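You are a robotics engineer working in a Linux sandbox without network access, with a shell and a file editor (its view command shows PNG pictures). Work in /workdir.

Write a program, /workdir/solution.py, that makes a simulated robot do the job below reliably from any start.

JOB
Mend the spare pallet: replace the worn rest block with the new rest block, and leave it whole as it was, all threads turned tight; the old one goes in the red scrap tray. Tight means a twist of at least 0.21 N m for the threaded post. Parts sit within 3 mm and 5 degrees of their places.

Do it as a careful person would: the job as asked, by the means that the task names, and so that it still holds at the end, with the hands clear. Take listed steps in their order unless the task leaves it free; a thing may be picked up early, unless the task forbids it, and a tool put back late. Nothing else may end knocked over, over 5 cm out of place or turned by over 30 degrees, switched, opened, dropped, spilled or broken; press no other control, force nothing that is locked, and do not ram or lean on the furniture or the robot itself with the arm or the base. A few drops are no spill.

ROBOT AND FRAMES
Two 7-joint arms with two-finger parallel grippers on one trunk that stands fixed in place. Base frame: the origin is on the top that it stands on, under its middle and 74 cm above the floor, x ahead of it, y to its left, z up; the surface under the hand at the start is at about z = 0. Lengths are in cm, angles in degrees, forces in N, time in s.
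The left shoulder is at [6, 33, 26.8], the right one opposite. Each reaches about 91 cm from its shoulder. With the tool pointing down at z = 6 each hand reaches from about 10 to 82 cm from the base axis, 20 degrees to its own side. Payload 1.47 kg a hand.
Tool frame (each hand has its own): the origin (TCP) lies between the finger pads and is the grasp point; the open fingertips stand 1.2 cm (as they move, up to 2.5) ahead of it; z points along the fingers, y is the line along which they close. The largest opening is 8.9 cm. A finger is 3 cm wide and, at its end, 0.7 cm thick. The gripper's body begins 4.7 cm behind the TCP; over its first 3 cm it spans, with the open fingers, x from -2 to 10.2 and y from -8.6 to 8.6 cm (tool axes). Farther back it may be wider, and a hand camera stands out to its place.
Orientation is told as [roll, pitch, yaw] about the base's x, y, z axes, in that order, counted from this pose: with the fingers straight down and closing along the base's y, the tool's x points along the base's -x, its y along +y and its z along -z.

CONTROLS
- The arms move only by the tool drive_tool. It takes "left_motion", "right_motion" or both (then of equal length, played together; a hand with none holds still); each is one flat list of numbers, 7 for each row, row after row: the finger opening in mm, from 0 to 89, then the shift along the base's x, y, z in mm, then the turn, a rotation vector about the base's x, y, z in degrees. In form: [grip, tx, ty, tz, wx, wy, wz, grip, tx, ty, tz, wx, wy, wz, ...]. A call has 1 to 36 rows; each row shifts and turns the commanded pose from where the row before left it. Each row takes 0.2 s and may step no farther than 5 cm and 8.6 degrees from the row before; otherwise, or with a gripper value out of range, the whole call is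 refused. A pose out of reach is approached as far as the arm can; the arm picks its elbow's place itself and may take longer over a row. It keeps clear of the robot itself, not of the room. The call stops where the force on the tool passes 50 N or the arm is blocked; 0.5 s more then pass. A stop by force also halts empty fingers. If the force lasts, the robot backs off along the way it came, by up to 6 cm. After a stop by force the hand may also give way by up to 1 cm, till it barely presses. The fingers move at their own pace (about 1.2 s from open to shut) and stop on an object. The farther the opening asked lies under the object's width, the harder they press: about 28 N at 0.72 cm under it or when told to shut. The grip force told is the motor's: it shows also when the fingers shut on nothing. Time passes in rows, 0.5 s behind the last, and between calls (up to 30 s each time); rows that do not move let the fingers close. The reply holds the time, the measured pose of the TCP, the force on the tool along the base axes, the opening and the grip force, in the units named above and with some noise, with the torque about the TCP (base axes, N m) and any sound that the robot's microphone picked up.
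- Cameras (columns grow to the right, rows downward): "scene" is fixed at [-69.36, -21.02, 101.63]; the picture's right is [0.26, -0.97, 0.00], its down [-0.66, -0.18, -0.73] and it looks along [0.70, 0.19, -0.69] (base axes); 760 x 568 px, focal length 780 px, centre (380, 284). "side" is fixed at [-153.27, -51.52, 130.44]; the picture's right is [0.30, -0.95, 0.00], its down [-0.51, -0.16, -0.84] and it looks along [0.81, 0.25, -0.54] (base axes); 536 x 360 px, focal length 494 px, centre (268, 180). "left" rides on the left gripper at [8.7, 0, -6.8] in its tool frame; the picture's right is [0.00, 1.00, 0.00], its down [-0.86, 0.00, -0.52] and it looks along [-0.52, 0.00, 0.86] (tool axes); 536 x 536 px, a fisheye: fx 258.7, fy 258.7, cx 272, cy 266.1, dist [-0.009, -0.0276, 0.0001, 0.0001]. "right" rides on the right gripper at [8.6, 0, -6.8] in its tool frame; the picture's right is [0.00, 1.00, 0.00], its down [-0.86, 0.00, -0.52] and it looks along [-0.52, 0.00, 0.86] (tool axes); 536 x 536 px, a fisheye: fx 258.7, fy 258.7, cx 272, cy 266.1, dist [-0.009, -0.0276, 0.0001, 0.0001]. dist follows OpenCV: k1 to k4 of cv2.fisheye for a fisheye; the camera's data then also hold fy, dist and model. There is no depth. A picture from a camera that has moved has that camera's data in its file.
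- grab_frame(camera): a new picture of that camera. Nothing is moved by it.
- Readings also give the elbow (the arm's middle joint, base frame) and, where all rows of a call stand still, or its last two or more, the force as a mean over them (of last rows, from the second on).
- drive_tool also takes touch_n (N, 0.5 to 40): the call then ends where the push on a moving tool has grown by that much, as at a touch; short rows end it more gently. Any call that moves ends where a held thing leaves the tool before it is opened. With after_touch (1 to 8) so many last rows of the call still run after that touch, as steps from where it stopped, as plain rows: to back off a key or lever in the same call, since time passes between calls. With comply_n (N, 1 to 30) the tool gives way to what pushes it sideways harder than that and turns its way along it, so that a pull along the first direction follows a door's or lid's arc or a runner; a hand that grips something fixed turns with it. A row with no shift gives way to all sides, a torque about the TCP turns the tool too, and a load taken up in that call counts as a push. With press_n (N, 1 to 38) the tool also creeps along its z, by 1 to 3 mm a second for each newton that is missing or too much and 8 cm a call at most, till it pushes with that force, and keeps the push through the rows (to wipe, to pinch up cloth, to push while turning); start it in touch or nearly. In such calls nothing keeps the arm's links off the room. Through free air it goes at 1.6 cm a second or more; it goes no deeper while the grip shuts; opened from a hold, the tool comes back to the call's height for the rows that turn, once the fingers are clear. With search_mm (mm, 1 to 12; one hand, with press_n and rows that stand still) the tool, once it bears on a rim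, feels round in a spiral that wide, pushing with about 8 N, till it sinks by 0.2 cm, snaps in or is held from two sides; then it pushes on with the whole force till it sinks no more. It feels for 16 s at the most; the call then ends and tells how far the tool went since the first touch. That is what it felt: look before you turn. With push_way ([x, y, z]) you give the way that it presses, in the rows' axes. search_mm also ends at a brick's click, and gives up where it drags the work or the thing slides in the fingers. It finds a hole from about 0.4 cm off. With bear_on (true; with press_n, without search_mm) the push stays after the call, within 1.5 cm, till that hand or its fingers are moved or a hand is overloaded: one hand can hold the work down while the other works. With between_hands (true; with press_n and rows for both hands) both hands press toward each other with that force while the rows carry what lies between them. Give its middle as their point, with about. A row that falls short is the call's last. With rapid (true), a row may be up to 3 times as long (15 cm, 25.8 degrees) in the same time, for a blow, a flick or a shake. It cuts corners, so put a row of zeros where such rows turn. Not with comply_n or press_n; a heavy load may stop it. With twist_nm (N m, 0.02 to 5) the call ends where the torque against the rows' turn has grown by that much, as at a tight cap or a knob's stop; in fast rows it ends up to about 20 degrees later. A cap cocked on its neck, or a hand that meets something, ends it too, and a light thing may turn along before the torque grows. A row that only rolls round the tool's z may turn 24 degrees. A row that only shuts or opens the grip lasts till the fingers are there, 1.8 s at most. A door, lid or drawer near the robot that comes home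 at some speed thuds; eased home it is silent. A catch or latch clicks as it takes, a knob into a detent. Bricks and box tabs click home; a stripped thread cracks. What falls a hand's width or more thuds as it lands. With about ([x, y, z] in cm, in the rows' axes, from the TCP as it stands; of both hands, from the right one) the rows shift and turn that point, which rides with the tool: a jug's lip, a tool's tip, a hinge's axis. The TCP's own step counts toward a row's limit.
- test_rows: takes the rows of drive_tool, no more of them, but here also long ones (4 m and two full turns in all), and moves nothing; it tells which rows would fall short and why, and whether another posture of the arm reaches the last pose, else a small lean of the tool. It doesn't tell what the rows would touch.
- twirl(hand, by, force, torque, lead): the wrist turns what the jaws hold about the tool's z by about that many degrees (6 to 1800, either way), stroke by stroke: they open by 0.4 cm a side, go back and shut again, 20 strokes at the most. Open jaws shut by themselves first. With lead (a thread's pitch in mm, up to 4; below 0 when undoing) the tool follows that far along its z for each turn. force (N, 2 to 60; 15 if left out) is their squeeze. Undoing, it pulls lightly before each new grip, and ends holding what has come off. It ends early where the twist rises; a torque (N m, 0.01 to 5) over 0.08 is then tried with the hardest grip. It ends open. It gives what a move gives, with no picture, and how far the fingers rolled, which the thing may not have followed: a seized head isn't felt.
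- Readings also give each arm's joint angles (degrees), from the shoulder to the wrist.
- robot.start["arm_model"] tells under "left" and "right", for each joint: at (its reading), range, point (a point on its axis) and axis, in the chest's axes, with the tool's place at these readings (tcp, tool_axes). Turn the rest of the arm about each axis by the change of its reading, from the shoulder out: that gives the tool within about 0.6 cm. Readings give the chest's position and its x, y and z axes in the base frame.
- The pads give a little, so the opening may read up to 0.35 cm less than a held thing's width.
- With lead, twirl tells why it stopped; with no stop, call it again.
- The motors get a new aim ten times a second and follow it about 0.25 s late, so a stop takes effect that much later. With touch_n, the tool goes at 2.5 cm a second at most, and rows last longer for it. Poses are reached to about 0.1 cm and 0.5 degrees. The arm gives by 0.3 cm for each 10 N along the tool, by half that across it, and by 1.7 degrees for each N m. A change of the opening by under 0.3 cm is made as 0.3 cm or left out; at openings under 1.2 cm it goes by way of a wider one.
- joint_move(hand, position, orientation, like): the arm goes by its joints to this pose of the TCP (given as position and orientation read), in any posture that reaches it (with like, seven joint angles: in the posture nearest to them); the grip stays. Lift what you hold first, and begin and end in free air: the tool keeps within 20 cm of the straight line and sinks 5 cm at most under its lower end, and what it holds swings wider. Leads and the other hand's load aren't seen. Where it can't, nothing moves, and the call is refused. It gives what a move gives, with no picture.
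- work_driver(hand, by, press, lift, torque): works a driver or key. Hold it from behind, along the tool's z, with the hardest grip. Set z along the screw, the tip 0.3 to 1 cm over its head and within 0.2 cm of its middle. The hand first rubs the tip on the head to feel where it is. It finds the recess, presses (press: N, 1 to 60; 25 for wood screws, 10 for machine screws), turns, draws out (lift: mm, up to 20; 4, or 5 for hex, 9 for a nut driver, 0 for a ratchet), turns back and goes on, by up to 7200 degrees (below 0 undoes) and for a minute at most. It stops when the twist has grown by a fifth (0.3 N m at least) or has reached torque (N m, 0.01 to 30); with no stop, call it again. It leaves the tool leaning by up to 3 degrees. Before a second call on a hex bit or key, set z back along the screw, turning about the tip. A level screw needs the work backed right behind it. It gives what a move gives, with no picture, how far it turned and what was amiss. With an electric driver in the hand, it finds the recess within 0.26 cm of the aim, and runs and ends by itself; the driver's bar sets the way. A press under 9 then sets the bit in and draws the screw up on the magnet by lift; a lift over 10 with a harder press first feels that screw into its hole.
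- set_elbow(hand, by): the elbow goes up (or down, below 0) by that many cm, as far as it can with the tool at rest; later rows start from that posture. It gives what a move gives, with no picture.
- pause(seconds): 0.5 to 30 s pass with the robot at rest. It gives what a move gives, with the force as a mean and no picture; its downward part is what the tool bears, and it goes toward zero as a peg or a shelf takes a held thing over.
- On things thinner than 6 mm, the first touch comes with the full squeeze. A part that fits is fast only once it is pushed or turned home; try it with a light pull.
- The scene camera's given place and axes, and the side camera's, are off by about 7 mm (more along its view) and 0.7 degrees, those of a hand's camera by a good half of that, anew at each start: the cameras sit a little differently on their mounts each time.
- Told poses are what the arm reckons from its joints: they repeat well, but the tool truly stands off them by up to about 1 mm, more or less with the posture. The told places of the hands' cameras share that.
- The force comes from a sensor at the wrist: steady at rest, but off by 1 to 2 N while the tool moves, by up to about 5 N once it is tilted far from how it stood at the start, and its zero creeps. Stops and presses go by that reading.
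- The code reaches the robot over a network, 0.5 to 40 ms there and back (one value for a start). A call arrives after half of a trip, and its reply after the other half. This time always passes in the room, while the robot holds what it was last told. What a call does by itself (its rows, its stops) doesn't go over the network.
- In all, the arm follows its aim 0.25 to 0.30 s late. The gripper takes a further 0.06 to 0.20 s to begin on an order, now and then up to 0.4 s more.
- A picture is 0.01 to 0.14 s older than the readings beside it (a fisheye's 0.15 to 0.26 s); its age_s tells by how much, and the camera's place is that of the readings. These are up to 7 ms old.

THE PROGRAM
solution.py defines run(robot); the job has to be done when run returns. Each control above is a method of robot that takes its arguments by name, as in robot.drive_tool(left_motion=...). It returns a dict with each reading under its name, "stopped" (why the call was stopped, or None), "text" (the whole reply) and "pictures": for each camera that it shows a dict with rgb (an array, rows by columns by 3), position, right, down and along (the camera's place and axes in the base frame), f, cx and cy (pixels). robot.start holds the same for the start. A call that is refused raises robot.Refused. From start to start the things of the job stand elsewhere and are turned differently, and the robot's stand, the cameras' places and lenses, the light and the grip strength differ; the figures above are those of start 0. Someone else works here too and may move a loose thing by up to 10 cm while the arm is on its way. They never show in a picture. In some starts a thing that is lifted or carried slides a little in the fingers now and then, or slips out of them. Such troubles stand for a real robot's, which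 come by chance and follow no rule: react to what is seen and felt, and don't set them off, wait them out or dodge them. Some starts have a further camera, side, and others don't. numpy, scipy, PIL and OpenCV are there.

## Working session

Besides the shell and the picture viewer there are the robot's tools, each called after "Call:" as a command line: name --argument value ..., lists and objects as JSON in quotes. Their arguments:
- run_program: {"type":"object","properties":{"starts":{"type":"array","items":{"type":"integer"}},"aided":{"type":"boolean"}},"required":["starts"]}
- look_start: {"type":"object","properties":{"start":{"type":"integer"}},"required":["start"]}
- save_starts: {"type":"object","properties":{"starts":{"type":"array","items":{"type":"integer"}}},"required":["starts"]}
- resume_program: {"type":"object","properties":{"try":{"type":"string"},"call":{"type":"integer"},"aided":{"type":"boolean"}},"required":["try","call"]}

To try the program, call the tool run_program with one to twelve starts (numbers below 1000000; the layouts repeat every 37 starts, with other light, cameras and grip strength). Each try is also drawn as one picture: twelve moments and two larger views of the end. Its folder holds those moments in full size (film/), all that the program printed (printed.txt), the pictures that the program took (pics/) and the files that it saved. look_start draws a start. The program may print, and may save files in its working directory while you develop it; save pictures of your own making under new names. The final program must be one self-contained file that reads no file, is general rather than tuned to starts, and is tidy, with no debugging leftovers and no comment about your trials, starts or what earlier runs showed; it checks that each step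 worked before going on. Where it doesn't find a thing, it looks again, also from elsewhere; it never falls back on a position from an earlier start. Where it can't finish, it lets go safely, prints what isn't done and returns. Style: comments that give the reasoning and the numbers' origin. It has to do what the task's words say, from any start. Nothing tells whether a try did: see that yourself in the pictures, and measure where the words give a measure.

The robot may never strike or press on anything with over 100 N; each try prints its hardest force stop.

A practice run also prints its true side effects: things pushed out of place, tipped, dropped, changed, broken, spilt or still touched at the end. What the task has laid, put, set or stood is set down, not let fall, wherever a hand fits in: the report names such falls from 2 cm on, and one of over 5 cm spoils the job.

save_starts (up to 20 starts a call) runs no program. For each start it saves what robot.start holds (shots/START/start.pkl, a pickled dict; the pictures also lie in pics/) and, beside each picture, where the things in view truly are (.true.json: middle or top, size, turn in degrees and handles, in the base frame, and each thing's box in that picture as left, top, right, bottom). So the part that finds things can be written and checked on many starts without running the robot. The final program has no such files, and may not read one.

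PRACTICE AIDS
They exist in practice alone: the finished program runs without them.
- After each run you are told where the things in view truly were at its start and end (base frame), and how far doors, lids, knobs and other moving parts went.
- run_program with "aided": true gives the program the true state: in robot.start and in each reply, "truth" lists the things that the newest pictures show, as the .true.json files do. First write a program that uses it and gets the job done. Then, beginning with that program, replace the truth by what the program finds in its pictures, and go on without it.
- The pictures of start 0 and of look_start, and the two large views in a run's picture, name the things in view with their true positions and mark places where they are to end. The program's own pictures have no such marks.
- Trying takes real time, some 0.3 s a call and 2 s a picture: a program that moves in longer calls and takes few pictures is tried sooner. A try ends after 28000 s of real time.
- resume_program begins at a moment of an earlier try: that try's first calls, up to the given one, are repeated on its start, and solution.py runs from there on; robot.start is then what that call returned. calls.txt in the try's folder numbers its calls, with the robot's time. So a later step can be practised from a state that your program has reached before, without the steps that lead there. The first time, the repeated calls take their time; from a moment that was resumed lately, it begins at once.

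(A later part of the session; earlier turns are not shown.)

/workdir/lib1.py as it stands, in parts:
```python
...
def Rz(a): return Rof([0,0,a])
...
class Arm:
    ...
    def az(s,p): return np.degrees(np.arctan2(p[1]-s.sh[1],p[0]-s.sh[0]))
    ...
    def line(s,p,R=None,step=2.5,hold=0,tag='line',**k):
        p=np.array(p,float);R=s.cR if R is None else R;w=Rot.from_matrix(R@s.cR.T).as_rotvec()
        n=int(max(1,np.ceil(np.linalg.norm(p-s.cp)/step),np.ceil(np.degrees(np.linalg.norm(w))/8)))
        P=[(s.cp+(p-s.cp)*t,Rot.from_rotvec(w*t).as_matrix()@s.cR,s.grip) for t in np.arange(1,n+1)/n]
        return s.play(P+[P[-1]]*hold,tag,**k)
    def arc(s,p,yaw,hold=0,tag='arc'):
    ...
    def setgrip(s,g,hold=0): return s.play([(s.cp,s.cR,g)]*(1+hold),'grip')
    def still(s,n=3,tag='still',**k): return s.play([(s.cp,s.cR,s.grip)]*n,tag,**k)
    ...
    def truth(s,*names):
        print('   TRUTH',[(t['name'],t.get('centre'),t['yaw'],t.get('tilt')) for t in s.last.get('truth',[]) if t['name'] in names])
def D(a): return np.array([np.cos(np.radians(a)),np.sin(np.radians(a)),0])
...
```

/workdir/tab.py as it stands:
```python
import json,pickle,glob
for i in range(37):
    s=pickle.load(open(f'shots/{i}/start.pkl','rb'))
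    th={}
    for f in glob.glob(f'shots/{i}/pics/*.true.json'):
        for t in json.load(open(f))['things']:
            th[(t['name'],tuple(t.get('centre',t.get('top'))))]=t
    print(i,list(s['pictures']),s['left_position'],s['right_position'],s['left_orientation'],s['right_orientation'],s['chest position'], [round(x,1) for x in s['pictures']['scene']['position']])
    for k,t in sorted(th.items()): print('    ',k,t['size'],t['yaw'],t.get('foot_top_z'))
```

```bash
cd /workdir; cat lay.txt | head -60; cat showp.py mont.py pl.sh; ls runs; ls runs/011_start3 shots/3 shots/3/pics; python3 -c "
import json,glob
for f in glob.glob('shots/3/pics/*scene*.true.json'): print(open(f).read()[:3000])"
```

```text
BL= {0: (3.9, 13.3, -126.0), 1: (10.3, 16.8, 101.0), 2: (1.7, 11.8, 100.0), 3: (12.5, 11.2, 59.0), 4: (9.6, 21.2, -133.0), 6: (11.6, 20.7, 130.0), 9: (0.5, 16.1, -3.0), 11: (13.5, 12.6, 92.0), 12: (7.9, 19.1, -44.0), 15: (11.0, 4.5, 48.0), 17: (7.9, 12.4, 85.0), 18: (3.9, 10.9, -8.0), 21: (1.6, 11.4, -48.0), 22: (9.0, 14.6, -37.0), 23: (3.9, 17.4, 94.0), 25: (3.7, 14.0, 16.0), 26: (9.3, 9.4, 1.0), 29: (5.6, 14.9, -106.0), 31: (9.8, 9.7, 164.0), 33: (5.1, 12.3, 163.0), 34: (21.0, 2.9, -168.0), 36: (11.0, 8.9, -113.0)}
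ST= {5: (13.3, -5.6, -51.0), 7: (13.7, -12.9, -42.0), 8: (9.8, -12.5, -62.0), 14: (8.5, -13.7, -80.0), 16: (12.4, -5.5, -65.0), 19: (20.6, -5.2, -52.0), 24: (12.8, -10.4, -28.0), 27: (7.3, -12.5, -55.0), 32: (12.1, -13.8, -27.0), 35: (12.9, -8.4, -73.0)}
BR= {5: (28.9, -39.8, -77.0), 7: (27.2, -50.9, 143.0), 8: (27.6, -50.8, 81.0), 10: (33.3, -47.0, 52.0), 13: (36.9, -50.3, -36.0), 14: (23.0, -41.1, 41.0), 16: (25.2, -41.3, 127.0), 19: (37.7, -52.2, -25.0), 20: (21.9, -47.7, -143.0), 24: (27.2, -51.3, 23.0), 27: (37.7, -54.5, -160.0), 28: (35.4, -50.7, 42.0), 30: (29.5, -48.6, -11.0), 32: (24.5, -49.2, -105.0), 35: (29.1, -47.4, -58.0)}
import sys,pickle,cv2,glob
from mont import mont
# usage: showp.py out cols scale files...
ims=[]
for f in sys.argv[4:]:
    if f.endswith('.pkl'):
        r=pickle.load(open(f,'rb'));im=list(r['pictures'].values())[0]['rgb'].copy()
    else: im=cv2.imread(f)[...,::-1].copy()
    cv2.putText(im,f.split('/')[-1][:-4],(3,14),0,0.5,(255,255,0),1);ims.append(im)
mont(ims,int(sys.argv[2]),sys.argv[1],float(sys.argv[3]))
import sys,pickle,numpy as np,cv2
def mont(ims,cols,out,scale=1):
    h=max(i.shape[0] for i in ims);w=max(i.shape[1] for i in ims)
    rows=(len(ims)+cols-1)//cols
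    M=np.zeros((rows*h,cols*w,3),np.uint8)
    for k,i in enumerate(ims):
        r,c=divmod(k,cols);M[r*h:r*h+i.shape[0],c*w:c*w+i.shape[1]]=i
    if scale!=1:M=cv2.resize(M,None,fx=scale,fy=scale,interpolation=cv2.INTER_AREA if scale<1 else cv2.INTER_CUBIC)
    cv2.imwrite(out,M[...,::-1])
if __name__=='__main__':
    cam=sys.argv[1];out=sys.argv[2];cols=int(sys.argv[3])
    ims=[]
    for i in sys.argv[4:]:
        s=pickle.load(open(f'shots/{i}/start.pkl','rb'))
        im=s['pictures'][cam]['rgb'].copy()
        cv2.putText(im,i,(5,25),0,0.9,(255,255,0),2);ims.append(im)
    mont(ims,cols,out)
#!/bin/bash
# compact view of the newest run's log
d=${1:-$(ls -d /workdir/runs/* | tail -1)}
sed 's/, / /g; s/q \[[^]]*\]//; s/; the commanded.*//; s/stopped in row/row/; s/the force on the tool changed by as much as was asked/touch/; s/(left hand)//; s/(right hand)//; s/  */ /g' $d/printed.txt
003_start2
004_start2
005_start2
006_start2
007_start2
008_start2
009_start2
010_start2
011_start10
011_start13
011_start14
011_start15
011_start16
011_start20
011_start3
011_start34
011_start36
011_start5
011_start7
011_start8
runs/011_start3:
b0.pkl
b1.pkl
b2.pkl
c0.pkl
c1.pkl
c2.pkl
c3.pkl
c4.pkl
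calls.txt
film
film.png
g0.pkl
g1.pkl
g2.pkl
h0.pkl
h1.pkl
h2.pkl
pics
printed.txt
scene.pkl
solution.py
stand.pkl
tray.pkl
z0.pkl
z1.pkl
z2.pkl

shots/3:
pics
start.pkl

shots/3/pics:
000_left.json
000_left.png
000_left.true.json
000_right.json
000_right.png
000_right.true.json
000_scene.json
000_scene.png
000_scene.true.json
000_side.json
000_side.png
000_side.true.json
{"time_s": 0.0, "things": [{"name": "new rest block", "centre": [12.5, 11.2, 3.3], "size": [7.2, 5.2, 6.6], "yaw": 59.0, "tilt": 0, "foot_top_z": [0.0, 6.6], "box": [434, 318, 468, 361]}, {"name": "keeper plate", "centre": [27.0, 29.6, 4.1], "size": [16.0, 5.4, 1.0], "yaw": -135.0, "tilt": 0, "foot_top_z": [3.6, 4.6], "box": [350, 368, 423, 412]}, {"name": "threaded post", "centre": [31.3, 33.8, 11.5], "size": [3.0, 3.0, 13.7], "yaw": -135.0, "tilt": 0, "foot_top_z": [4.7, 18.4], "box": [358, 335, 374, 402]}, {"name": "threaded post", "centre": [22.8, 25.3, 11.5], "size": [3.0, 3.0, 13.7], "yaw": -135.0, "tilt": 0, "foot_top_z": [4.7, 18.4], "box": [401, 311, 417, 375]}, {"name": "worn rest block", "centre": [27.0, 29.6, 5.7], "size": [7.2, 5.2, 6.6], "yaw": -135.0, "tilt": 0, "foot_top_z": [2.4, 9.0], "box": [373, 358, 408, 406]}, {"name": "red scrap tray", "top": [16.8, -5.9, 0.4], "size": [14.4, 12.4], "yaw": -138.0}, {"name": "post stand", "centre": [44.7, 45.8, 1.5], "size": [6.0, 13.0, 3.0], "yaw": -115.0, "tilt": 0, "foot_top_z": [0.0, 3.0], "box": [253, 434, 330, 479]}, {"name": "spare pallet", "centre": [30.7, 25.8, 3.0], "size": [30.0, 18.5, 6.0], "yaw": -135.0, "tilt": 0, "foot_top_z": [0.0, 6.0], "box": [284, 336, 449, 446]}, {"name": "leaflet", "centre": [60.7, 4.9, 13.3], "size": [42.0, 19.3, 26.5], "yaw": -135.0, "tilt": 0, "foot_top_z": [0.0, 26.5], "box": [125, 202, 334, 390]}, {"name":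 "scrap tray", "centre": [16.8, -5.9, 2.5], "size": [15.0, 13.0, 5.0], "yaw": -138.0, "tilt": 0, "foot_top_z": [0.0, 5.0], "box": [387, 271, 467, 329]}]}
```

View /workdir/start0/pics/000_scene.png

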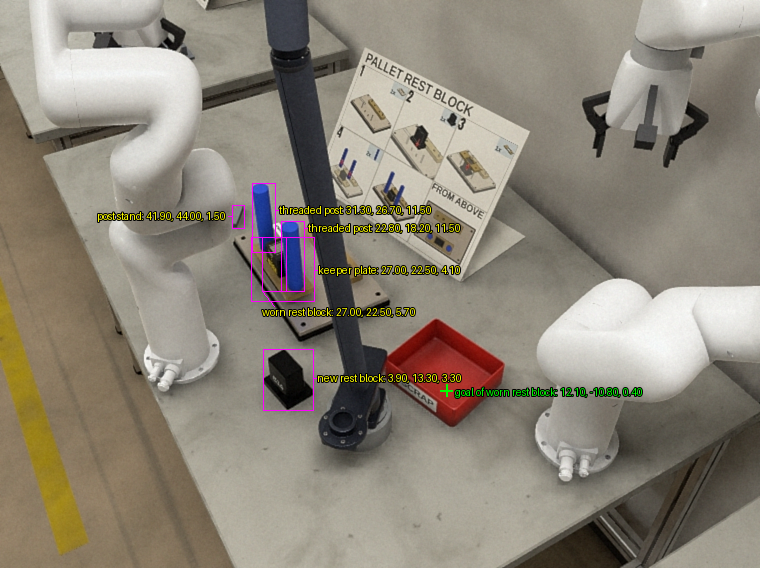

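```bash
cd /workdir; python3 showp.py v/a.png 3 1 runs/011_start3/{c0,c2,c4,stand,tray,b0}.pkl; python3 showp.py v/b.png 3 1 runs/011_start13/{c0,c2,c4,stand,tray,b0}.pkl; python3 tab.py 2>/dev/null | head -50
```

```text
0 ['scene', 'right', 'left', 'side'] [36.9, 47.86, 35.89] [32.7, -32.95, 35.68] [0.0, 0.0, 0.0] [0.0, 0.0, 0.0] [-0.01, -0.0, 26.81] [np.float64(-69.4), np.float64(-21.0), np.float64(101.6)]
     ('keeper plate', (27.0, 22.5, 4.1)) [16.0, 5.4, 1.0] -135.0 [3.6, 4.6]
     ('new rest block', (3.9, 13.3, 3.3)) [7.2, 5.2, 6.6] -126.0 [0.0, 6.6]
     ('post stand', (41.9, 44.0, 1.5)) [6.0, 13.0, 3.0] -171.0 [0.0, 3.0]
     ('red scrap tray', (12.1, -10.8, 0.4)) [14.4, 12.4] -119.0 None
     ('threaded post', (22.8, 18.2, 11.5)) [3.0, 3.0, 13.7] -135.0 [4.7, 18.4]
     ('threaded post', (31.3, 26.7, 11.5)) [3.0, 3.0, 13.7] -135.0 [4.7, 18.4]
     ('worn rest block', (27.0, 22.5, 5.7)) [7.2, 5.2, 6.6] -135.0 [2.4, 9.0]
1 ['scene', 'right', 'left', 'side'] [30.24, 44.07, 38.7] [32.7, -33.0, 35.75] [0.2, -0.1, -0.1] [0.0, -0.1, 0.0] [-0.01, -0.01, 26.81] [np.float64(55.8), np.float64(103.8), np.float64(110.9)]
     ('keeper plate', (27.0, 29.6, 4.1)) [16.0, 5.4, 1.0] -135.0 [3.6, 4.6]
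     ('new rest block', (10.3, 16.8, 3.3)) [7.2, 5.2, 6.6] 101.0 [0.0, 6.6]
     ('post stand', (42.4, 43.8, 1.5)) [6.0, 13.0, 3.0] -138.0 [0.0, 3.0]
     ('red scrap tray', (18.4, -3.4, 0.4)) [14.4, 12.4] -115.0 None
     ('spare pallet', (30.7, 25.8, 3.0)) [30.0, 18.5, 6.0] -135.0 [0.0, 6.0]
     ('threaded post', (22.8, 25.3, 11.5)) [3.0, 3.0, 13.7] -135.0 [4.7, 18.4]
     ('threaded post', (31.3, 33.8, 11.5)) [3.0, 3.0, 13.7] -135.0 [4.7, 18.4]
     ('worn rest block', (27.0, 29.6, 5.7)) [7.2, 5.2, 6.6] -135.0 [2.4, 9.0]
2 ['scene', 'right', 'left', 'side'] [36.39, 37.67, 32.89] [32.66, -33.01, 35.69] [0.0, 0.0, 0.0] [0.0, 0.0, 0.0] [0.01, -0.01, 26.8] [np.float64(67.2), np.float64(80.7), np.float64(73.2)]
     ('keeper plate', (27.0, 22.5, 4.1)) [16.0, 5.4, 1.0] -135.0 [3.6, 4.6]
     ('new rest block', (1.7, 11.8, 3.3)) [7.2, 5.2, 6.6] 100.0 [0.0, 6.6]
     ('post stand', (37.3, 44.5, 1.5)) [6.0, 13.0, 3.0] -166.0 [0.0, 3.0]
     ('red scrap tray', (16.0, -8.1, 0.4)) [14.4, 12.4] -106.0 None
     ('spare pallet', (30.7, 18.8, 3.0)) [30.0, 18.5, 6.0] -135.0 [0.0, 6.0]
     ('threaded post', (22.8, 18.2, 11.5)) [3.0, 3.0, 13.7] -135.0 [4.7, 18.4]
     ('threaded post', (31.3, 26.7, 11.5)) [3.0, 3.0, 13.7] -135.0 [4.7, 18.4]
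     ('worn rest block', (27.0, 22.5, 5.7)) [7.2, 5.2, 6.6] -135.0 [2.4, 9.0]
3 ['scene', 'right', 'left', 'side'] [43.27, 45.07, 30.08] [42.2, -23.73, 30.06] [0.0, 0.0, 0.0] [0.0, 0.0, 0.1] [0.0, -0.0, 26.81] [np.float64(29.4), np.float64(154.0), np.float64(102.3)]
     ('keeper plate', (27.0, 29.6, 4.1)) [16.0, 5.4, 1.0] -135.0 [3.6, 4.6]
     ('leaflet', (60.7, 4.9, 13.3)) [42.0, 19.3, 26.5] -135.0 [0.0, 26.5]
     ('new rest block', (12.5, 11.2, 3.3)) [7.2, 5.2, 6.6] 59.0 [0.0, 6.6]
     ('post stand', (44.7, 45.8, 1.5)) [6.0, 13.0, 3.0] -115.0 [0.0, 3.0]
     ('red scrap tray', (16.8, -5.9, 0.4)) [14.4, 12.4] -138.0 None
     ('scrap tray', (16.8, -5.9, 2.5)) [15.0, 13.0, 5.0] -138.0 [0.0, 5.0]
     ('spare pallet', (30.7, 25.8, 3.0)) [30.0, 18.5, 6.0] -135.0 [0.0, 6.0]
     ('threaded post', (22.8, 25.3, 11.5)) [3.0, 3.0, 13.7] -135.0 [4.7, 18.4]
     ('threaded post', (31.3, 33.8, 11.5)) [3.0, 3.0, 13.7] -135.0 [4.7, 18.4]
     ('worn rest block', (27.0, 29.6, 5.7)) [7.2, 5.2, 6.6] -135.0 [2.4, 9.0]
4 ['scene', 'right', 'left', 'side'] [35.26, 53.52, 35.28] [32.69, -32.99, 35.68] [0.0, 0.1, 0.0] [0.1, 0.0, 0.0] [0.01, 0.0, 26.8] [np.float64(-111.1), np.float64(-49.7), np.float64(100.9)]
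     ('keeper plate', (27.0, 22.5, 4.1)) [16.0, 5.4, 1.0] -135.0 [3.6, 4.6]
     ('new rest block', (9.6, 21.2, 3.3)) [7.2, 5.2, 6.6] -133.0 [0.0, 6.6]
     ('post stand', (45.6, 42.4, 1.5)) [6.0, 13.0, 3.0] -109.0 [0.0, 3.0]
     ('red scrap tray', (13.0, -11.8, 0.4)) [14.4, 12.4] -165.0 None
     ('scrap tray', (13.0, -11.8, 2.5)) [15.0, 13.0, 5.0] -165.0 [0.0, 5.0]
     ('threaded post', (22.8, 18.2, 11.5)) [3.0, 3.0, 13.7] -135.0 [4.7, 18.4]
     ('threaded post', (31.3, 26.7, 11.5)) [3.0, 3.0, 13.7] -135.0 [4.7, 18.4]
     ('worn rest block', (27.0, 22.5, 5.7)) [7.2, 5.2, 6.6] -135.0 [2.4, 9.0]
5 ['scene', 'right', 'left', 'side'] [46.22, -2.17, 28.88] [36.36, -52.75, 37.92] [0.0, 0.0, 0.0] [0.0, 0.0, 0.0] [-0.0, -0.01, 26.8] [np.float64(65.6), np.float64(-81.2), np.float64(89.1)]
     ('keeper plate', (27.0, -22.5, 4.1)) [16.0, 5.4, 1.0] -45.0 [3.6, 4.6]
     ('leaflet', (59.7, 2.0, 13.3)) [42.0, 19.3, 26.5] -45.0 [0.0, 26.5]
     ('new rest block', (28.9, -39.8, 3.3)) [7.2, 5.2, 6.6] -77.0 [0.0, 6.6]
```

View /workdir/v/a.png

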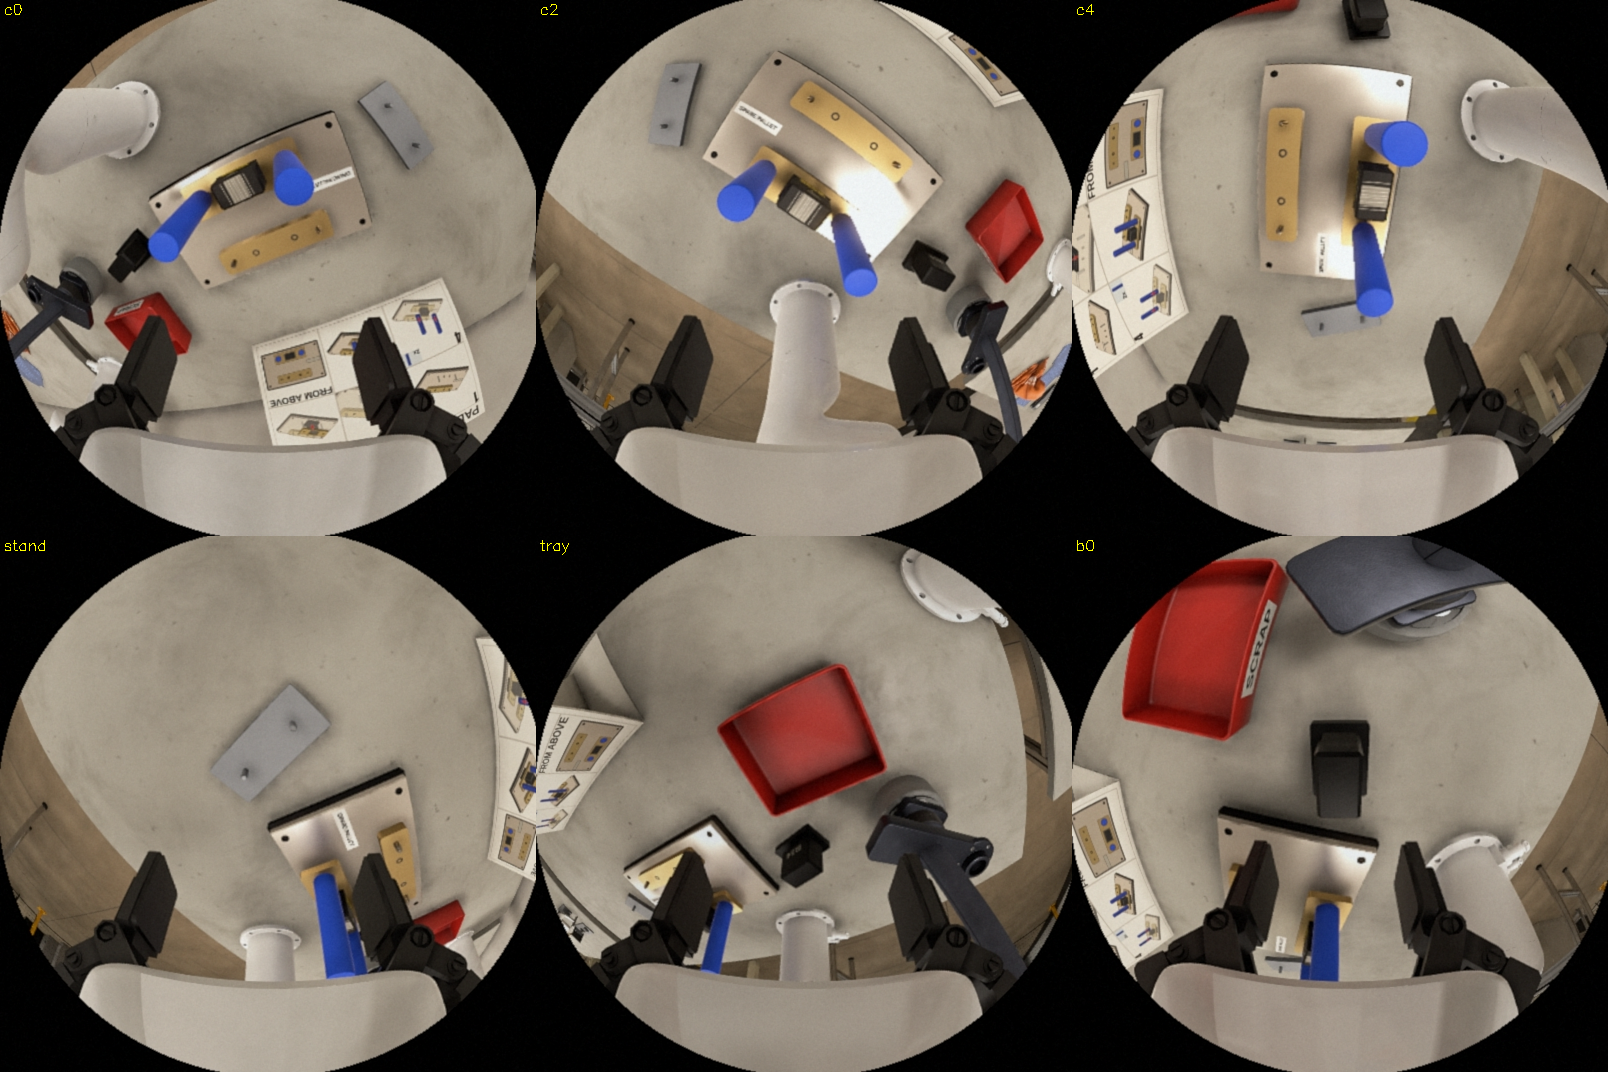

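View /workdir/v/b.png

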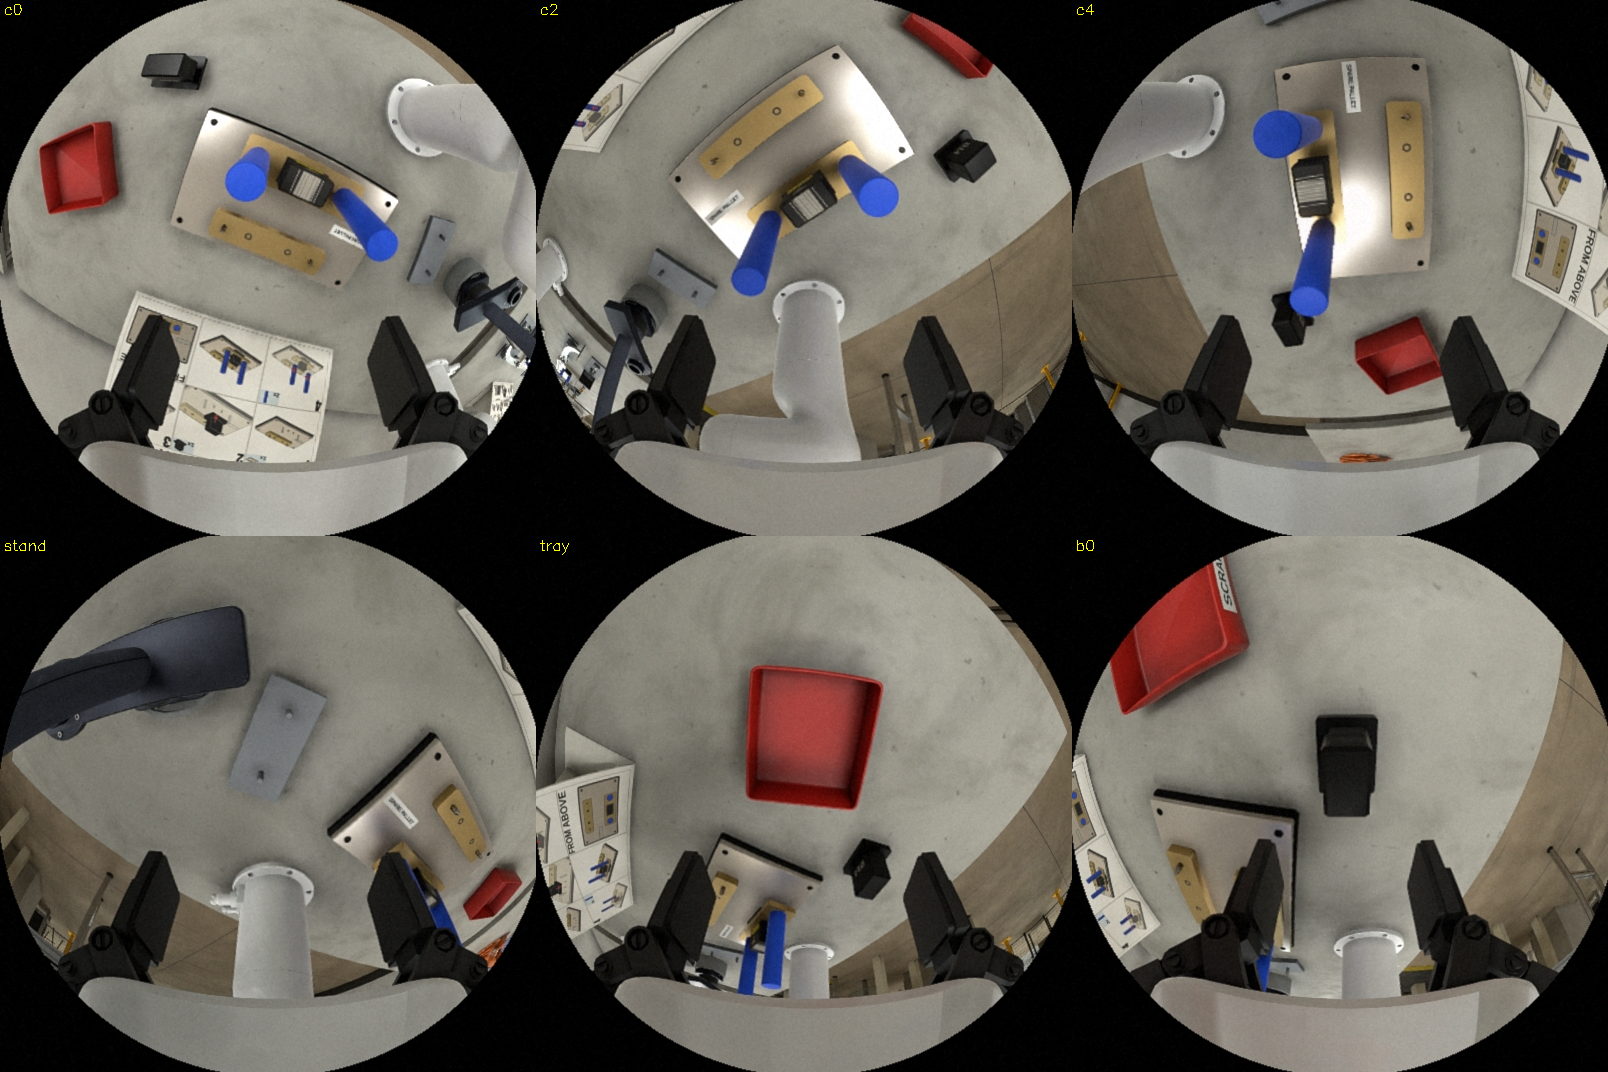

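```bash
cd /workdir; tail -75 runs/010_start2/calls.txt | cut -c1-170; ./pl.sh runs/010_start2 | cut -c1-220 | head -60
```

```text
131 220.2 s drive_tool
132 221.1 s drive_tool
133 222.3 s drive_tool
134 223.2 s drive_tool
135 224.4 s drive_tool
136 226.3 s drive_tool
137 227.5 s drive_tool
138 229.4 s drive_tool
139 230.6 s drive_tool
140 231.7 s drive_tool
141 232.8 s drive_tool
142 234.0 s drive_tool
143 235.1 s drive_tool
144 236.4 s drive_tool
145 238.4 s drive_tool
146 239.5 s drive_tool
147 240.7 s drive_tool
148 241.6 s drive_tool
149 242.8 s drive_tool
150 244.7 s drive_tool
151 246.2 s drive_tool
152 248.6 s drive_tool
153 250.7 s drive_tool
154 254.1 s drive_tool
155 255.2 s drive_tool
156 257.6 s drive_tool
157 260.3 s drive_tool
158 262.5 s drive_tool
159 262.5 s grab_frame
160 263.8 s drive_tool
161 263.8 s grab_frame
162 266.1 s drive_tool
163 266.1 s grab_frame
164 267.9 s drive_tool
165 267.9 s grab_frame
166 271.5 s drive_tool
167 272.6 s drive_tool
168 272.6 s grab_frame
169 273.6 s drive_tool
170 276.9 s drive_tool
171 276.9 s grab_frame
172 278.5 s drive_tool
173 279.8 s drive_tool
174 280.9 s drive_tool
175 282.5 s drive_tool
176 282.5 s grab_frame
177 284.1 s drive_tool
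178 284.1 s grab_frame
179 286.2 s drive_tool
180 286.2 s grab_frame
181 286.2 s grab_frame
182 289.8 s drive_tool
183 289.8 s grab_frame
184 291.8 s drive_tool
185 291.8 s grab_frame
186 294.1 s drive_tool
187 295.3 s drive_tool
188 296.4 s drive_tool
189 296.4 s grab_frame
190 296.5 s grab_frame
191 301.2 s drive_tool
192 301.2 s grab_frame
193 302.6 s drive_tool
194 305.9 s drive_tool
195 307.1 s drive_tool
196 309.0 s drive_tool
197 313.3 s drive_tool
198 315.3 s drive_tool
199 315.3 s grab_frame
200 315.3 s grab_frame
201 316.5 s drive_tool
202 319.8 s drive_tool
203 321.2 s drive_tool
204 321.2 s grab_frame
205 322.7 s drive_tool
line t 244.7 [31.26 26.76 19.96] [-0.1 -0.4 -120.3] F [-0.4 -0.2 -0.9] T [0.03 -0.06 0.0] w 2.97 25.0 
line t 246.2 [31.31 26.74 30.02] [-0.2 -0.4 -120.2] F [-0.4 0.2 -1.2] T [-0.03 -0.05 0.0] w 2.97 25.2 
 TRUTH [('threaded post' [31.3 26.8 24.5] 100.0 0) ('threaded post' [38.0 41.0 8.1] -32.0 0)]
arc t 248.6 [36.38 47.93 30.01] [0.1 0.3 -108.8] F [-0.6 -0.1 -0.9] T [0.01 -0.08 0.0] w 2.97 25.1 
line t 250.7 [36.33 47.85 16.99] [0.1 0.4 -108.8] F [-0.15 0.01 -0.94] T [0.02 -0.06 0.01] w 2.97 25.0 
line t 254.1 [36.44 47.91 13.54] [0.0 0.4 -108.8] F [-0.4 0.6 0.8] T [-0.08 0.03 0.0] w 2.97 25.3 STOP row 14 : touch
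grip t 255.2 [36.43 47.91 13.53] [0.0 0.4 -108.8] F [-0.16 0.52 0.55] T [-0.06 -0.01 0.01] w 4.44 0.0 
line t 257.6 [36.34 47.89 25.91] [0.0 0.4 -108.8] F [-0.3 0.3 0. ] T [-0.06 -0.05 -0.01] w 4.44 0.1 
 TRUTH [('threaded post' [36.5 48.0 8.1] 112.0 0) ('threaded post' [38.0 41.0 8.1] -32.0 0) ('post stand' [37.3 44.5 1.5] -167.0 0)]
arc t 260.3 [26.97 22.42 25.91] [0.0 0.1 -134.6] F [0.4 0.3 0.2] T [-0.04 0.06 0.0] w 6.97 0.0 
line t 262.5 [26.99 22.45 12.87] [0.0 -0.1 -134.5] F [ 0.31 0.13 -0.02] T [-0.03 0.01 0.0] w 6.97 0.1 
line t 263.8 [26.99 22.48 8.92] [0.1 -0.2 -135.0] F [ 0.06 -0.05 -0.26] T [0.01 -0.07 0.01] w 6.97 0.1 
line t 266.1 [26.95 22.48 5.65] [0.1 -0.2 -135.0] F [-0.13 0.07 0.15] T [-0.01 -0.03 0.01] w 6.97 0.2 
grip t 267.9 [26.96 22.48 5.66] [0.1 -0.2 -135.0] F [-0.07 0.02 0.42] T [-0.03 -0.06 0.01] w 5.41 24.0 
line t 271.5 [26.95 22.44 12.95] [0.1 -0.2 -135.0] F [-0.1 0.3 -1.6] T [-0.05 -0.02 0.0] w 5.41 24.7 
still t 272.6 [26.93 22.44 12.93] [0.1 -0.2 -135.0] F [-0.12 0.21 -1.52] T [-0.04 -0.03 0.0] w 5.41 24.9 
 TRUTH [('keeper plate' [27.0 22.5 11.4] -135.0 0) ('worn rest block' [27.0 22.5 5.7] -135.0 0)]
line t 273.6 [27.01 22.51 15.96] [0.1 -0.2 -134.9] F [ 0. -0.3 -1.7] T [0.05 0.0 0.0] w 5.41 24.6 
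line t 276.9 [45.01 24.99 15.99] [0.1 -0.2 -135.0] F [-0.26 -0.2 -1.87] T [0.0 -0.03 0.0] w 5.41 24.9 
line t 278.5 [44.94 25.04 5.04] [0.1 -0.2 -135.0] F [ 0.4 1. -1.2] T [-0.02 -0.05 0.0] w 5.41 25.3 
line t 279.8 [45.04 25.03 4.64] [0.0 -0.5 -135.0] F [ 0.6 0.4 -0.9] T [-0.04 0.03 0.01] w 5.41 25.1 STOP row 4 : touch
grip t 280.9 [44.98 24.94 4.65] [0.0 -0.5 -135.0] F [ 0.21 -0.01 -0.37] T [0.06 -0.01 0.0] w 7.04 0.2 
 TRUTH [('keeper plate' [45.3 25.3 2.8] -135.0 17)]
line t 282.5 [44.93 24.95 10.0] [0.1 -0.5 -135.0] F [-0.22 0.1 0.05] T [-0.02 0.0 0.0] w 7.04 0.1 
line t 284.1 [39.93 20.02 9.97] [0.0 0.0 -134.8] F [-0.65 -0.03 0.34] T [-0.05 -0.06 0.0] w 7.04 0.1 
line t 286.2 [26.89 22.43 14.0] [0.0 -0.1 -134.8] F [-0.8 0.05 0.1 ] T [0.01 -0.01 0.01] w 7.04 0.1 
line t 289.8 [26.85 22.41 7.53] [0.0 -0.1 -134.8] F [-0.01 -0.37 0.26] T [0.07 -0.02 0.0] w 5.96 0.2 
grip t 291.8 [26.89 22.38 7.54] [0.0 0.0 -134.8] F [ 0.47 -0.99 0.21] T [0.01 -0.05 -0.02] w 3.4 27.7 
line t 294.1 [26.85 22.39 10.07] [0.0 -0.1 -134.8] F [-0.2 -0.1 -1.8] T [0.01 -0.02 0.0] w 3.4 27.9 
line t 295.3 [26.82 22.41 16.03] [-0.1 -0.1 -134.8] F [-0.3 0.2 -2.3] T [-0.03 -0.06 0.0] w 3.4 28.0 
still t 296.4 [26.84 22.4 16.02] [0.0 -0.1 -134.8] F [-0.41 0.05 -2.18] T [-0.02 -0.08 0.0] w 3.4 28.1 
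 TRUTH [('worn rest block' [26.9 22.5 14.2] -135.0 0)]
arc t 301.2 [15.87 -8.12 18.14] [0.2 0.4 74.3] F [-0.29 -0.17 -1.96] T [-0.03 -0.03 0.0] w 3.4 27.4 
line t 302.6 [15.87 -8.18 9.14] [0.2 0.5 74.3] F [ 0. -0.7 -1.7] T [0.09 -0.01 0.0] w 3.4 27.9 
line t 305.9 [15.84 -8.15 5.62] [0.2 0.4 74.3] F [-0.5 -0.3 -2.1] T [0.04 -0.07 0.0] w 3.4 27.7 STOP row 14 : touch
grip t 307.1 [15.84 -8.15 5.62] [0.2 0.5 74.3] F [-0.35 -0.23 -0.45] T [0.02 -0.06 0.0] w 5.52 0.1 
line t 309.0 [16.07 -8.05 20.01] [0.2 0.5 74.4] F [-0.4 0.2 -0.1] T [-0.04 -0.07 0.0] w 5.52 0.1 
 TRUTH [('worn rest block' [15.8 -8.3 3.7] 74.0 0) ('scrap tray' [16.0 -8.1 2.5] -106.0 0)]
arc t 313.3 [27.06 22.5 17.9] [0.1 -0.4 -135.1] F [-0.4 -0.3 0.5] T [0.04 -0.06 0.01] w 8.88 0.0 
line t 315.3 [27.05 22.52 6.9] [-0.1 -0.2 -135.2] F [ 0.05 -0.5 0.43] T [0.04 -0.04 0.0] w 8.88 0.1 
line t 316.5 [27.01 22.46 13.93] [0.1 -0.2 -135.2] F [ 0.2 -0.2 0.1] T [0.02 0.02 0.0] w 8.88 0.0 
arc t 319.8 [25.09 24.46 11.88] [-0.1 -0.1 134.9] F [ 0.05 -0.1 0.39] T [0.01 0.01 0.0] w 8.88 0.1 
line t 321.2 [25.03 24.48 6.84] [-0.1 -0.1 135.0] F [ 0.23 -0.14 -0.09] T [-0.04 -0.04 0.0] w 8.88 0.1 
line t 322.7 [27.07 22.44 13.87] [-0.1 -0.1 134.9] F [-0.4 -0.2 -0.2] T [0.03 -0.06 0.0] w 8.88 0.1 
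```

```bash
cd /workdir; cat > hdr.py <<'E'
import builtins
_f=open('log.txt','w')
def print(*a,**k): builtins.print(*a,**k,file=_f,flush=True)
E
cat > pA.py <<'E'
def run(robot):
    a=Arm(robot,'left');a.grip=45
    C=np.array([26.96,22.48,0]);ex=D(-135);ey=D(-45)
    for dx,dy,dw in ((0,0,0),(0.1,0,0),(0.2,0,0),(0.3,0,0),(-0.2,0,0),(0,0.1,0),(0,0.2,0),(0,0.3,0),(0,-0.2,0),(0,0,1.5),(0,0,-3),(0.15,0.15,1)):
        p=C+ex*dx+ey*dy
        a.line(p+Z*12.5,Rz(-135+dw),hold=1);a.line(p+Z*4.5,step=0.3,touch_n=5);a.still()
        print('RESULT',dx,dy,dw,a.p[2],a.F,a.last['left_wrist_torque']);a.truth('keeper plate','spare pallet')
        a.line(p+Z*12.5,step=1)
    a.line(C+Z*12.5,Rz(-135),hold=1);a.line(C+Z*4.5,step=0.3,touch_n=5);a.setgrip(70);a.line(C+Z*26);a.truth('keeper plate','spare pallet')
    a.grip=45;peg=np.array([36.43,47.91,0]);a.arc(peg+Z*26,-109);a.line(peg+Z*13.7,hold=1);a.setgrip(20,2);a.line(peg+Z*17,step=0.5);a.line(peg+Z*30)
    p=np.array([31.26,26.74,0]);a.arc(p+Z*30,a.az(p)+180+135)
    for dx,dy in ((0,0),(0.1,0),(0.2,0),(0.3,0),(0,-0.2),(0,-0.4),(0,0)):
        q=p+[dx,dy,0]
        a.line(q+Z*19.5,hold=1);a.line(q+Z*15,step=0.3,touch_n=4);a.still()
        print('RESULT',dx,dy,a.p[2],a.F,a.last['left_wrist_torque']);a.truth('threaded post','spare pallet')
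        if dx or dy or a.last['t']<0: a.line(q+Z*19.5,step=0.5)
E
cat hdr.py lib1.py pA.py > solution.py
```

```text
(no output)
```

Call:
resume_program --try "010_start2" --call 167 --aided true

```text
start 2: the program ran to its end; ended at 412 s after 84 calls; force stops 0; side effects: sp post is still touched; picture: runs/012_start2/film.png
truly, at the start (base frame, cm): new rest block middle [1.7, 11.8, 3.3], turned 100.0 degrees; keeper plate middle [27.0, 22.5, 4.1], turned -135.0 degrees; threaded post middle [31.3, 26.7, 11.5], turned -135.0 degrees; threaded post middle [22.8, 18.2, 11.5], turned -135.0 degrees; worn rest block middle [27.0, 22.5, 5.7], turned -135.0 degrees; red scrap tray top [16.0, -8.1, 0.4], turned -106.0 degrees; post stand middle [37.3, 44.5, 1.5], turned -166.0 degrees; spare pallet middle [30.7, 18.8, 3.0], turned -135.0 degrees
truly, at the end (base frame, cm): new rest block middle [1.7, 11.8, 3.3], turned 100.0 degrees; keeper plate middle [27.0, 22.5, 4.1], turned -135.0 degrees; threaded post middle [31.2, 26.7, 12.0], turned 161.0 degrees; threaded post middle [38.0, 41.0, 8.1], turned -32.0 degrees; worn rest block middle [27.0, 22.5, 5.7], turned -135.0 degrees; red scrap tray top [16.0, -8.1, 0.4], turned -106.0 degrees; spare pallet middle [30.7, 18.8, 3.0], turned -135.0 degrees; post stand middle [37.2, 44.5, 1.5], turned -166.0 degrees; leaflet middle [58.0, 4.4, 13.3], turned -137.0 degrees; scrap tray middle [16.0, -8.1, 2.5], turned -106.0 degrees
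```

```bash
cd /workdir; sed -i 's#\$d/printed.txt#$d/log.txt#' pl.sh; ./pl.sh | grep -A1 -B2 RESULT | cut -c1-170
```

```text
line t 275.4 [27.01 22.47 10.66] [0.0 -0.1 -135.2] F [-0.4 0. -1.8] T [-0.04 -0.03 0.0] w 5.41 24.6 STOP row 8 : touch
still t 276.5 [27.01 22.47 10.71] [0.0 -0.1 -135.2] F [-0.35 0.07 -1.91] T [-0.01 -0.05 0.0] w 5.41 24.5 
RESULT 0 0 0 10.71 [-0.35 0.07 -1.91] [-0.01 -0.05 0.0]
 TRUTH [('keeper plate' [27.1 22.5 9.2] -135.0 0) ('spare pallet' [30.7 18.8 3.0] -135.0 0)]
--
line t 283.9 [26.9 22.42 5.63] [-0.1 0.0 -134.7] F [-0.6 -0.1 0.7] T [-0.05 -0.07 0.02] w 5.41 25.1 STOP row 25 : touch
still t 285.1 [26.9 22.42 5.63] [-0.1 0.0 -134.7] F [-0.52 0.07 0.57] T [-0.03 -0.09 0.01] w 5.41 24.9 
RESULT 0.1 0 0 5.63 [-0.52 0.07 0.57] [-0.03 -0.09 0.01]
 TRUTH [('keeper plate' [27.0 22.5 4.1] -135.0 0) ('spare pallet' [30.7 18.8 3.0] -135.0 0)]
--
line t 294.2 [26.87 22.39 5.63] [0.0 -0.1 -135.2] F [ 1.1 -0.8 -1.5] T [0.04 -0.02 0.08] w 5.41 24.5 STOP row 25 : touch
still t 295.4 [26.87 22.39 5.63] [0.0 -0.1 -135.2] F [ 0.33 -0.71 -0.82] T [0.03 0.0 0.04] w 5.41 24.3 
RESULT 0.2 0 0 5.63 [ 0.33 -0.71 -0.82] [0.03 0.0 0.04]
 TRUTH [('keeper plate' [26.9 22.5 4.1] -135.0 0) ('spare pallet' [30.7 18.8 3.0] -135.0 0)]
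--
line t 300.4 [26.78 22.31 10.8] [0.1 0.5 -135.2] F [-0.1 0.1 -1.1] T [0.08 -0.07 0.01] w 5.41 24.8 STOP row 8 : touch
still t 301.6 [26.8 22.27 10.84] [0.2 0.2 -135.2] F [0.88 1.8 0.2 ] T [0.17 -0.13 -0.02] w 5.41 24.6 
RESULT 0.3 0 0 10.84 [0.88 1.8 0.2 ] [0.17 -0.13 -0.02]
 TRUTH [('keeper plate' [26.9 22.3 9.3] -135.0 0) ('spare pallet' [30.7 18.8 3.0] -135.0 0)]
--
line t 305.6 [27.02 22.5 10.7] [0.3 -0.5 -134.7] F [-0.6 0. -1.7] T [0.0 -0.09 0.0] w 5.41 24.2 STOP row 8 : touch
still t 306.8 [27.03 22.49 10.7] [0.3 -0.5 -134.7] F [-0.64 -0.04 -1.69] T [0.0 -0.11 0.0] w 5.41 24.6 
RESULT -0.2 0 0 10.7 [-0.64 -0.04 -1.69] [0.0 -0.11 0.0]
 TRUTH [('keeper plate' [27.1 22.5 9.2] -135.0 1) ('spare pallet' [30.7 18.8 3.0] -135.0 0)]
--
line t 310.9 [27.05 22.47 10.74] [-0.3 -0.1 -135.2] F [-0.5 -0.1 -1.6] T [0.02 -0.08 0.0] w 5.41 24.0 STOP row 8 : touch
still t 312.0 [27.03 22.47 10.7] [-0.3 -0.1 -135.2] F [-0.64 -0.13 -1.48] T [0.02 -0.11 0.01] w 5.41 24.4 
RESULT 0 0.1 0 10.7 [-0.64 -0.13 -1.48] [0.02 -0.11 0.01]
 TRUTH [('keeper plate' [27.1 22.5 9.2] -135.0 0) ('spare pallet' [30.7 18.8 3.0] -135.0 0)]
--
line t 317.9 [27.06 22.4 7.85] [0.0 0.5 -134.9] F [-0.5 0.2 -1.1] T [0.06 0.03 0.04] w 5.41 24.9 STOP row 17 : touch
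still t 319.0 [27.07 22.39 7.86] [-0.1 0.4 -134.9] F [-1.46 0.93 -1.3 ] T [0.07 0.02 0.04] w 5.41 24.0 
RESULT 0 0.2 0 7.86 [-1.46 0.93 -1.3 ] [0.07 0.02 0.04]
 TRUTH [('keeper plate' [27.1 22.5 6.4] -135.0 1) ('spare pallet' [30.7 18.8 3.0] -135.0 0)]
--
line t 323.4 [27.2 22.24 10.93] [0.2 -0.1 -135.0] F [-0.1 -0.4 -1.8] T [0.05 -0.01 -0.01] w 5.41 24.6 STOP row 7 : touch
still t 324.6 [27.2 22.24 10.95] [0.2 -0.1 -135.0] F [-0.11 -0.36 -1.77] T [0.04 -0.03 0.0] w 5.41 24.7 
RESULT 0 0.3 0 10.95 [-0.11 -0.36 -1.77] [0.04 -0.03 0.0]
 TRUTH [('keeper plate' [27.2 22.3 9.5] -135.0 0) ('spare pallet' [30.7 18.8 3.0] -135.0 0)]
--
line t 332.2 [26.92 22.5 5.64] [-0.2 -0.1 -134.9] F [ 2.8 -2.6 -2.3] T [0.01 -0.11 0.06] w 5.41 24.7 STOP row 25 : touch
still t 333.3 [26.92 22.5 5.64] [-0.2 -0.1 -134.9] F [ 2.73 -2.84 -2.34] T [0.02 -0.13 0.05] w 5.41 24.6 
RESULT 0 -0.2 0 5.64 [ 2.73 -2.84 -2.34] [0.02 -0.13 0.05]
 TRUTH [('keeper plate' [27.0 22.5 4.1] -135.0 0) ('spare pallet' [30.7 18.8 3.0] -135.0 0)]
--
line t 338.4 [26.95 22.47 10.72] [0.2 -0.1 -133.7] F [ 0. -1.1 -1.1] T [0.07 -0.07 -0.03] w 5.41 24.5 STOP row 8 : touch
still t 339.6 [26.89 22.52 10.79] [0.2 0.0 -133.7] F [ 0.21 -0.83 -0.97] T [0.06 -0.1 -0.02] w 5.41 25.0 
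RESULT 0 0 1.5 10.79 [ 0.21 -0.83 -0.97] [0.06 -0.1 -0.02]
 TRUTH [('keeper plate' [26.9 22.6 9.3] -134.0 0) ('spare pallet' [30.7 18.8 3.0] -135.0 0)]
--
line t 343.6 [26.92 22.54 10.87] [-0.3 -0.2 -137.7] F [ 0.1 -0.9 -0.3] T [0.0 -0.08 0.02] w 5.41 24.8 STOP row 8 : touch
still t 344.8 [26.93 22.54 10.87] [-0.3 -0.2 -137.7] F [-0.07 -0.86 -0.62] T [0.0 -0.08 0.02] w 5.41 24.6 
RESULT 0 0 -3 10.87 [-0.07 -0.86 -0.62] [0.0 -0.08 0.02]
 TRUTH [('keeper plate' [27.0 22.6 9.4] -138.0 0) ('spare pallet' [30.7 18.8 3.0] -135.0 0)]
--
line t 352.1 [26.92 22.35 5.65] [0.2 0.4 -134.3] F [-0.7 0.5 -1.7] T [-0.01 -0.05 -0.02] w 5.41 24.7 STOP row 25 : touch
still t 353.3 [26.92 22.35 5.65] [0.2 0.4 -134.3] F [-0.75 0.48 -1.71] T [-0.01 -0.06 -0.03] w 5.41 25.4 
RESULT 0.15 0.15 1 5.65 [-0.75 0.48 -1.71] [-0.01 -0.06 -0.03]
 TRUTH [('keeper plate' [27.0 22.4 4.1] -134.0 1) ('spare pallet' [30.7 18.8 3.0] -135.0 0)]
--
line t 381.2 [31.24 26.87 18.46] [0.1 0.0 -59.2] F [-0.5 -0.2 0.3] T [0.02 -0.04 0.01] w 2.97 25.2 STOP row 6 : touch
still t 382.4 [31.24 26.87 18.46] [0.1 0.0 -59.2] F [-0.41 -0.28 0.43] T [0.01 -0.03 0.01] w 2.97 25.6 
RESULT 0 0 18.46 [-0.41 -0.28 0.43] [0.01 -0.03 0.01]
 TRUTH [('threaded post' [31.2 27.0 12.9] 158.0 1) ('threaded post' [38.0 41.0 8.1] -32.0 0) ('spare pallet' [30.7 18.8 3.0] -135.0 0)]
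--
line t 385.0 [31.38 26.67 18.41] [0.1 0.0 -59.2] F [-1. -0.8 -1. ] T [0.07 -0.08 0.01] w 2.97 25.7 STOP row 6 : touch
still t 386.2 [31.38 26.67 18.41] [0.1 0.0 -59.2] F [-0.71 -0.73 -1.19] T [0.06 -0.1 0.01] w 2.97 25.2 
RESULT 0.1 0 18.41 [-0.71 -0.73 -1.19] [0.06 -0.1 0.01]
 TRUTH [('threaded post' [31.4 26.7 12.8] 158.0 1) ('threaded post' [38.0 41.0 8.1] -32.0 0) ('spare pallet' [30.7 18.8 3.0] -135.0 0)]
--
line t 389.9 [31.45 26.74 18.46] [0.1 0.1 -59.2] F [-1.1 0.1 0.3] T [0.02 -0.07 0.0] w 2.97 25.4 STOP row 5 : touch
still t 391.0 [31.45 26.74 18.46] [0.1 0.0 -59.2] F [-0.98 0.09 0.17] T [0.0 -0.1 0.01] w 2.97 25.7 
RESULT 0.2 0 18.46 [-0.98 0.09 0.17] [0.0 -0.1 0.01]
 TRUTH [('threaded post' [31.4 26.8 12.9] 158.0 1) ('threaded post' [38.0 41.0 8.1] -32.0 0) ('spare pallet' [30.7 18.8 3.0] -135.0 0)]
--
line t 394.8 [31.54 26.81 18.46] [0.1 0.0 -59.2] F [-0.9 -0.1 0.5] T [0.02 -0.08 0.0] w 2.97 25.8 STOP row 6 : touch
still t 395.9 [31.55 26.82 18.46] [0.1 0.0 -59.2] F [-0.84 -0.12 0.48] T [0.0 -0.1 0.01] w 2.97 25.1 
RESULT 0.3 0 18.46 [-0.84 -0.12 0.48] [0.0 -0.1 0.01]
 TRUTH [('threaded post' [31.5 26.9 12.9] 158.0 1) ('threaded post' [38.0 41.0 8.1] -32.0 0) ('spare pallet' [30.7 18.8 3.0] -135.0 0)]
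--
line t 400.1 [31.25 26.63 17.66] [0.2 0.1 -59.2] F [1.1 3. 0.3] T [0.16 -0.03 -0.01] w 2.97 25.8 STOP row 8 : touch
still t 401.3 [31.25 26.62 17.66] [0.1 0.1 -59.2] F [-0.2 4.19 1. ] T [0.15 -0.04 0.0] w 2.97 25.7 
RESULT 0 -0.2 17.66 [-0.2 4.19 1. ] [0.15 -0.04 0.0]
 TRUTH [('threaded post' [31.2 26.7 12.0] 161.0 0) ('threaded post' [38.0 41.0 8.1] -32.0 0) ('spare pallet' [30.7 18.7 3.0] -135.0 0)]
--
line t 405.2 [31.24 26.24 18.47] [0.1 0.0 -59.2] F [-0.5 0. 0.3] T [0.01 -0.04 0.0] w 2.97 25.2 STOP row 6 : touch
still t 406.4 [31.24 26.24 18.47] [0.1 0.0 -59.2] F [-0.48 -0.04 0.28] T [-0.02 -0.03 0.0] w 2.97 25.1 
RESULT 0 -0.4 18.47 [-0.48 -0.04 0.28] [-0.02 -0.03 0.0]
 TRUTH [('threaded post' [31.2 26.3 12.9] 161.0 0) ('threaded post' [38.0 41.0 8.1] -32.0 0) ('spare pallet' [30.7 18.8 3.0] -135.0 0)]
--
line t 410.6 [31.25 26.66 17.66] [0.0 -0.1 -59.2] F [-0.5 -0.4 0.1] T [0.02 -0.07 -0.01] w 2.97 25.2 STOP row 8 : touch
still t 411.7 [31.26 26.67 17.66] [-0.1 -0.1 -59.2] F [-1.7 -2.31 0.4 ] T [-0.01 -0.06 0.0] w 2.97 24.9 
RESULT 0 0 17.66 [-1.7 -2.31 0.4 ] [-0.01 -0.06 0.0]
 TRUTH [('threaded post' [31.2 26.7 12.0] 161.0 0) ('threaded post' [38.0 41.0 8.1] -32.0 0) ('spare pallet' [30.7 18.8 3.0] -135.0 0)]
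```

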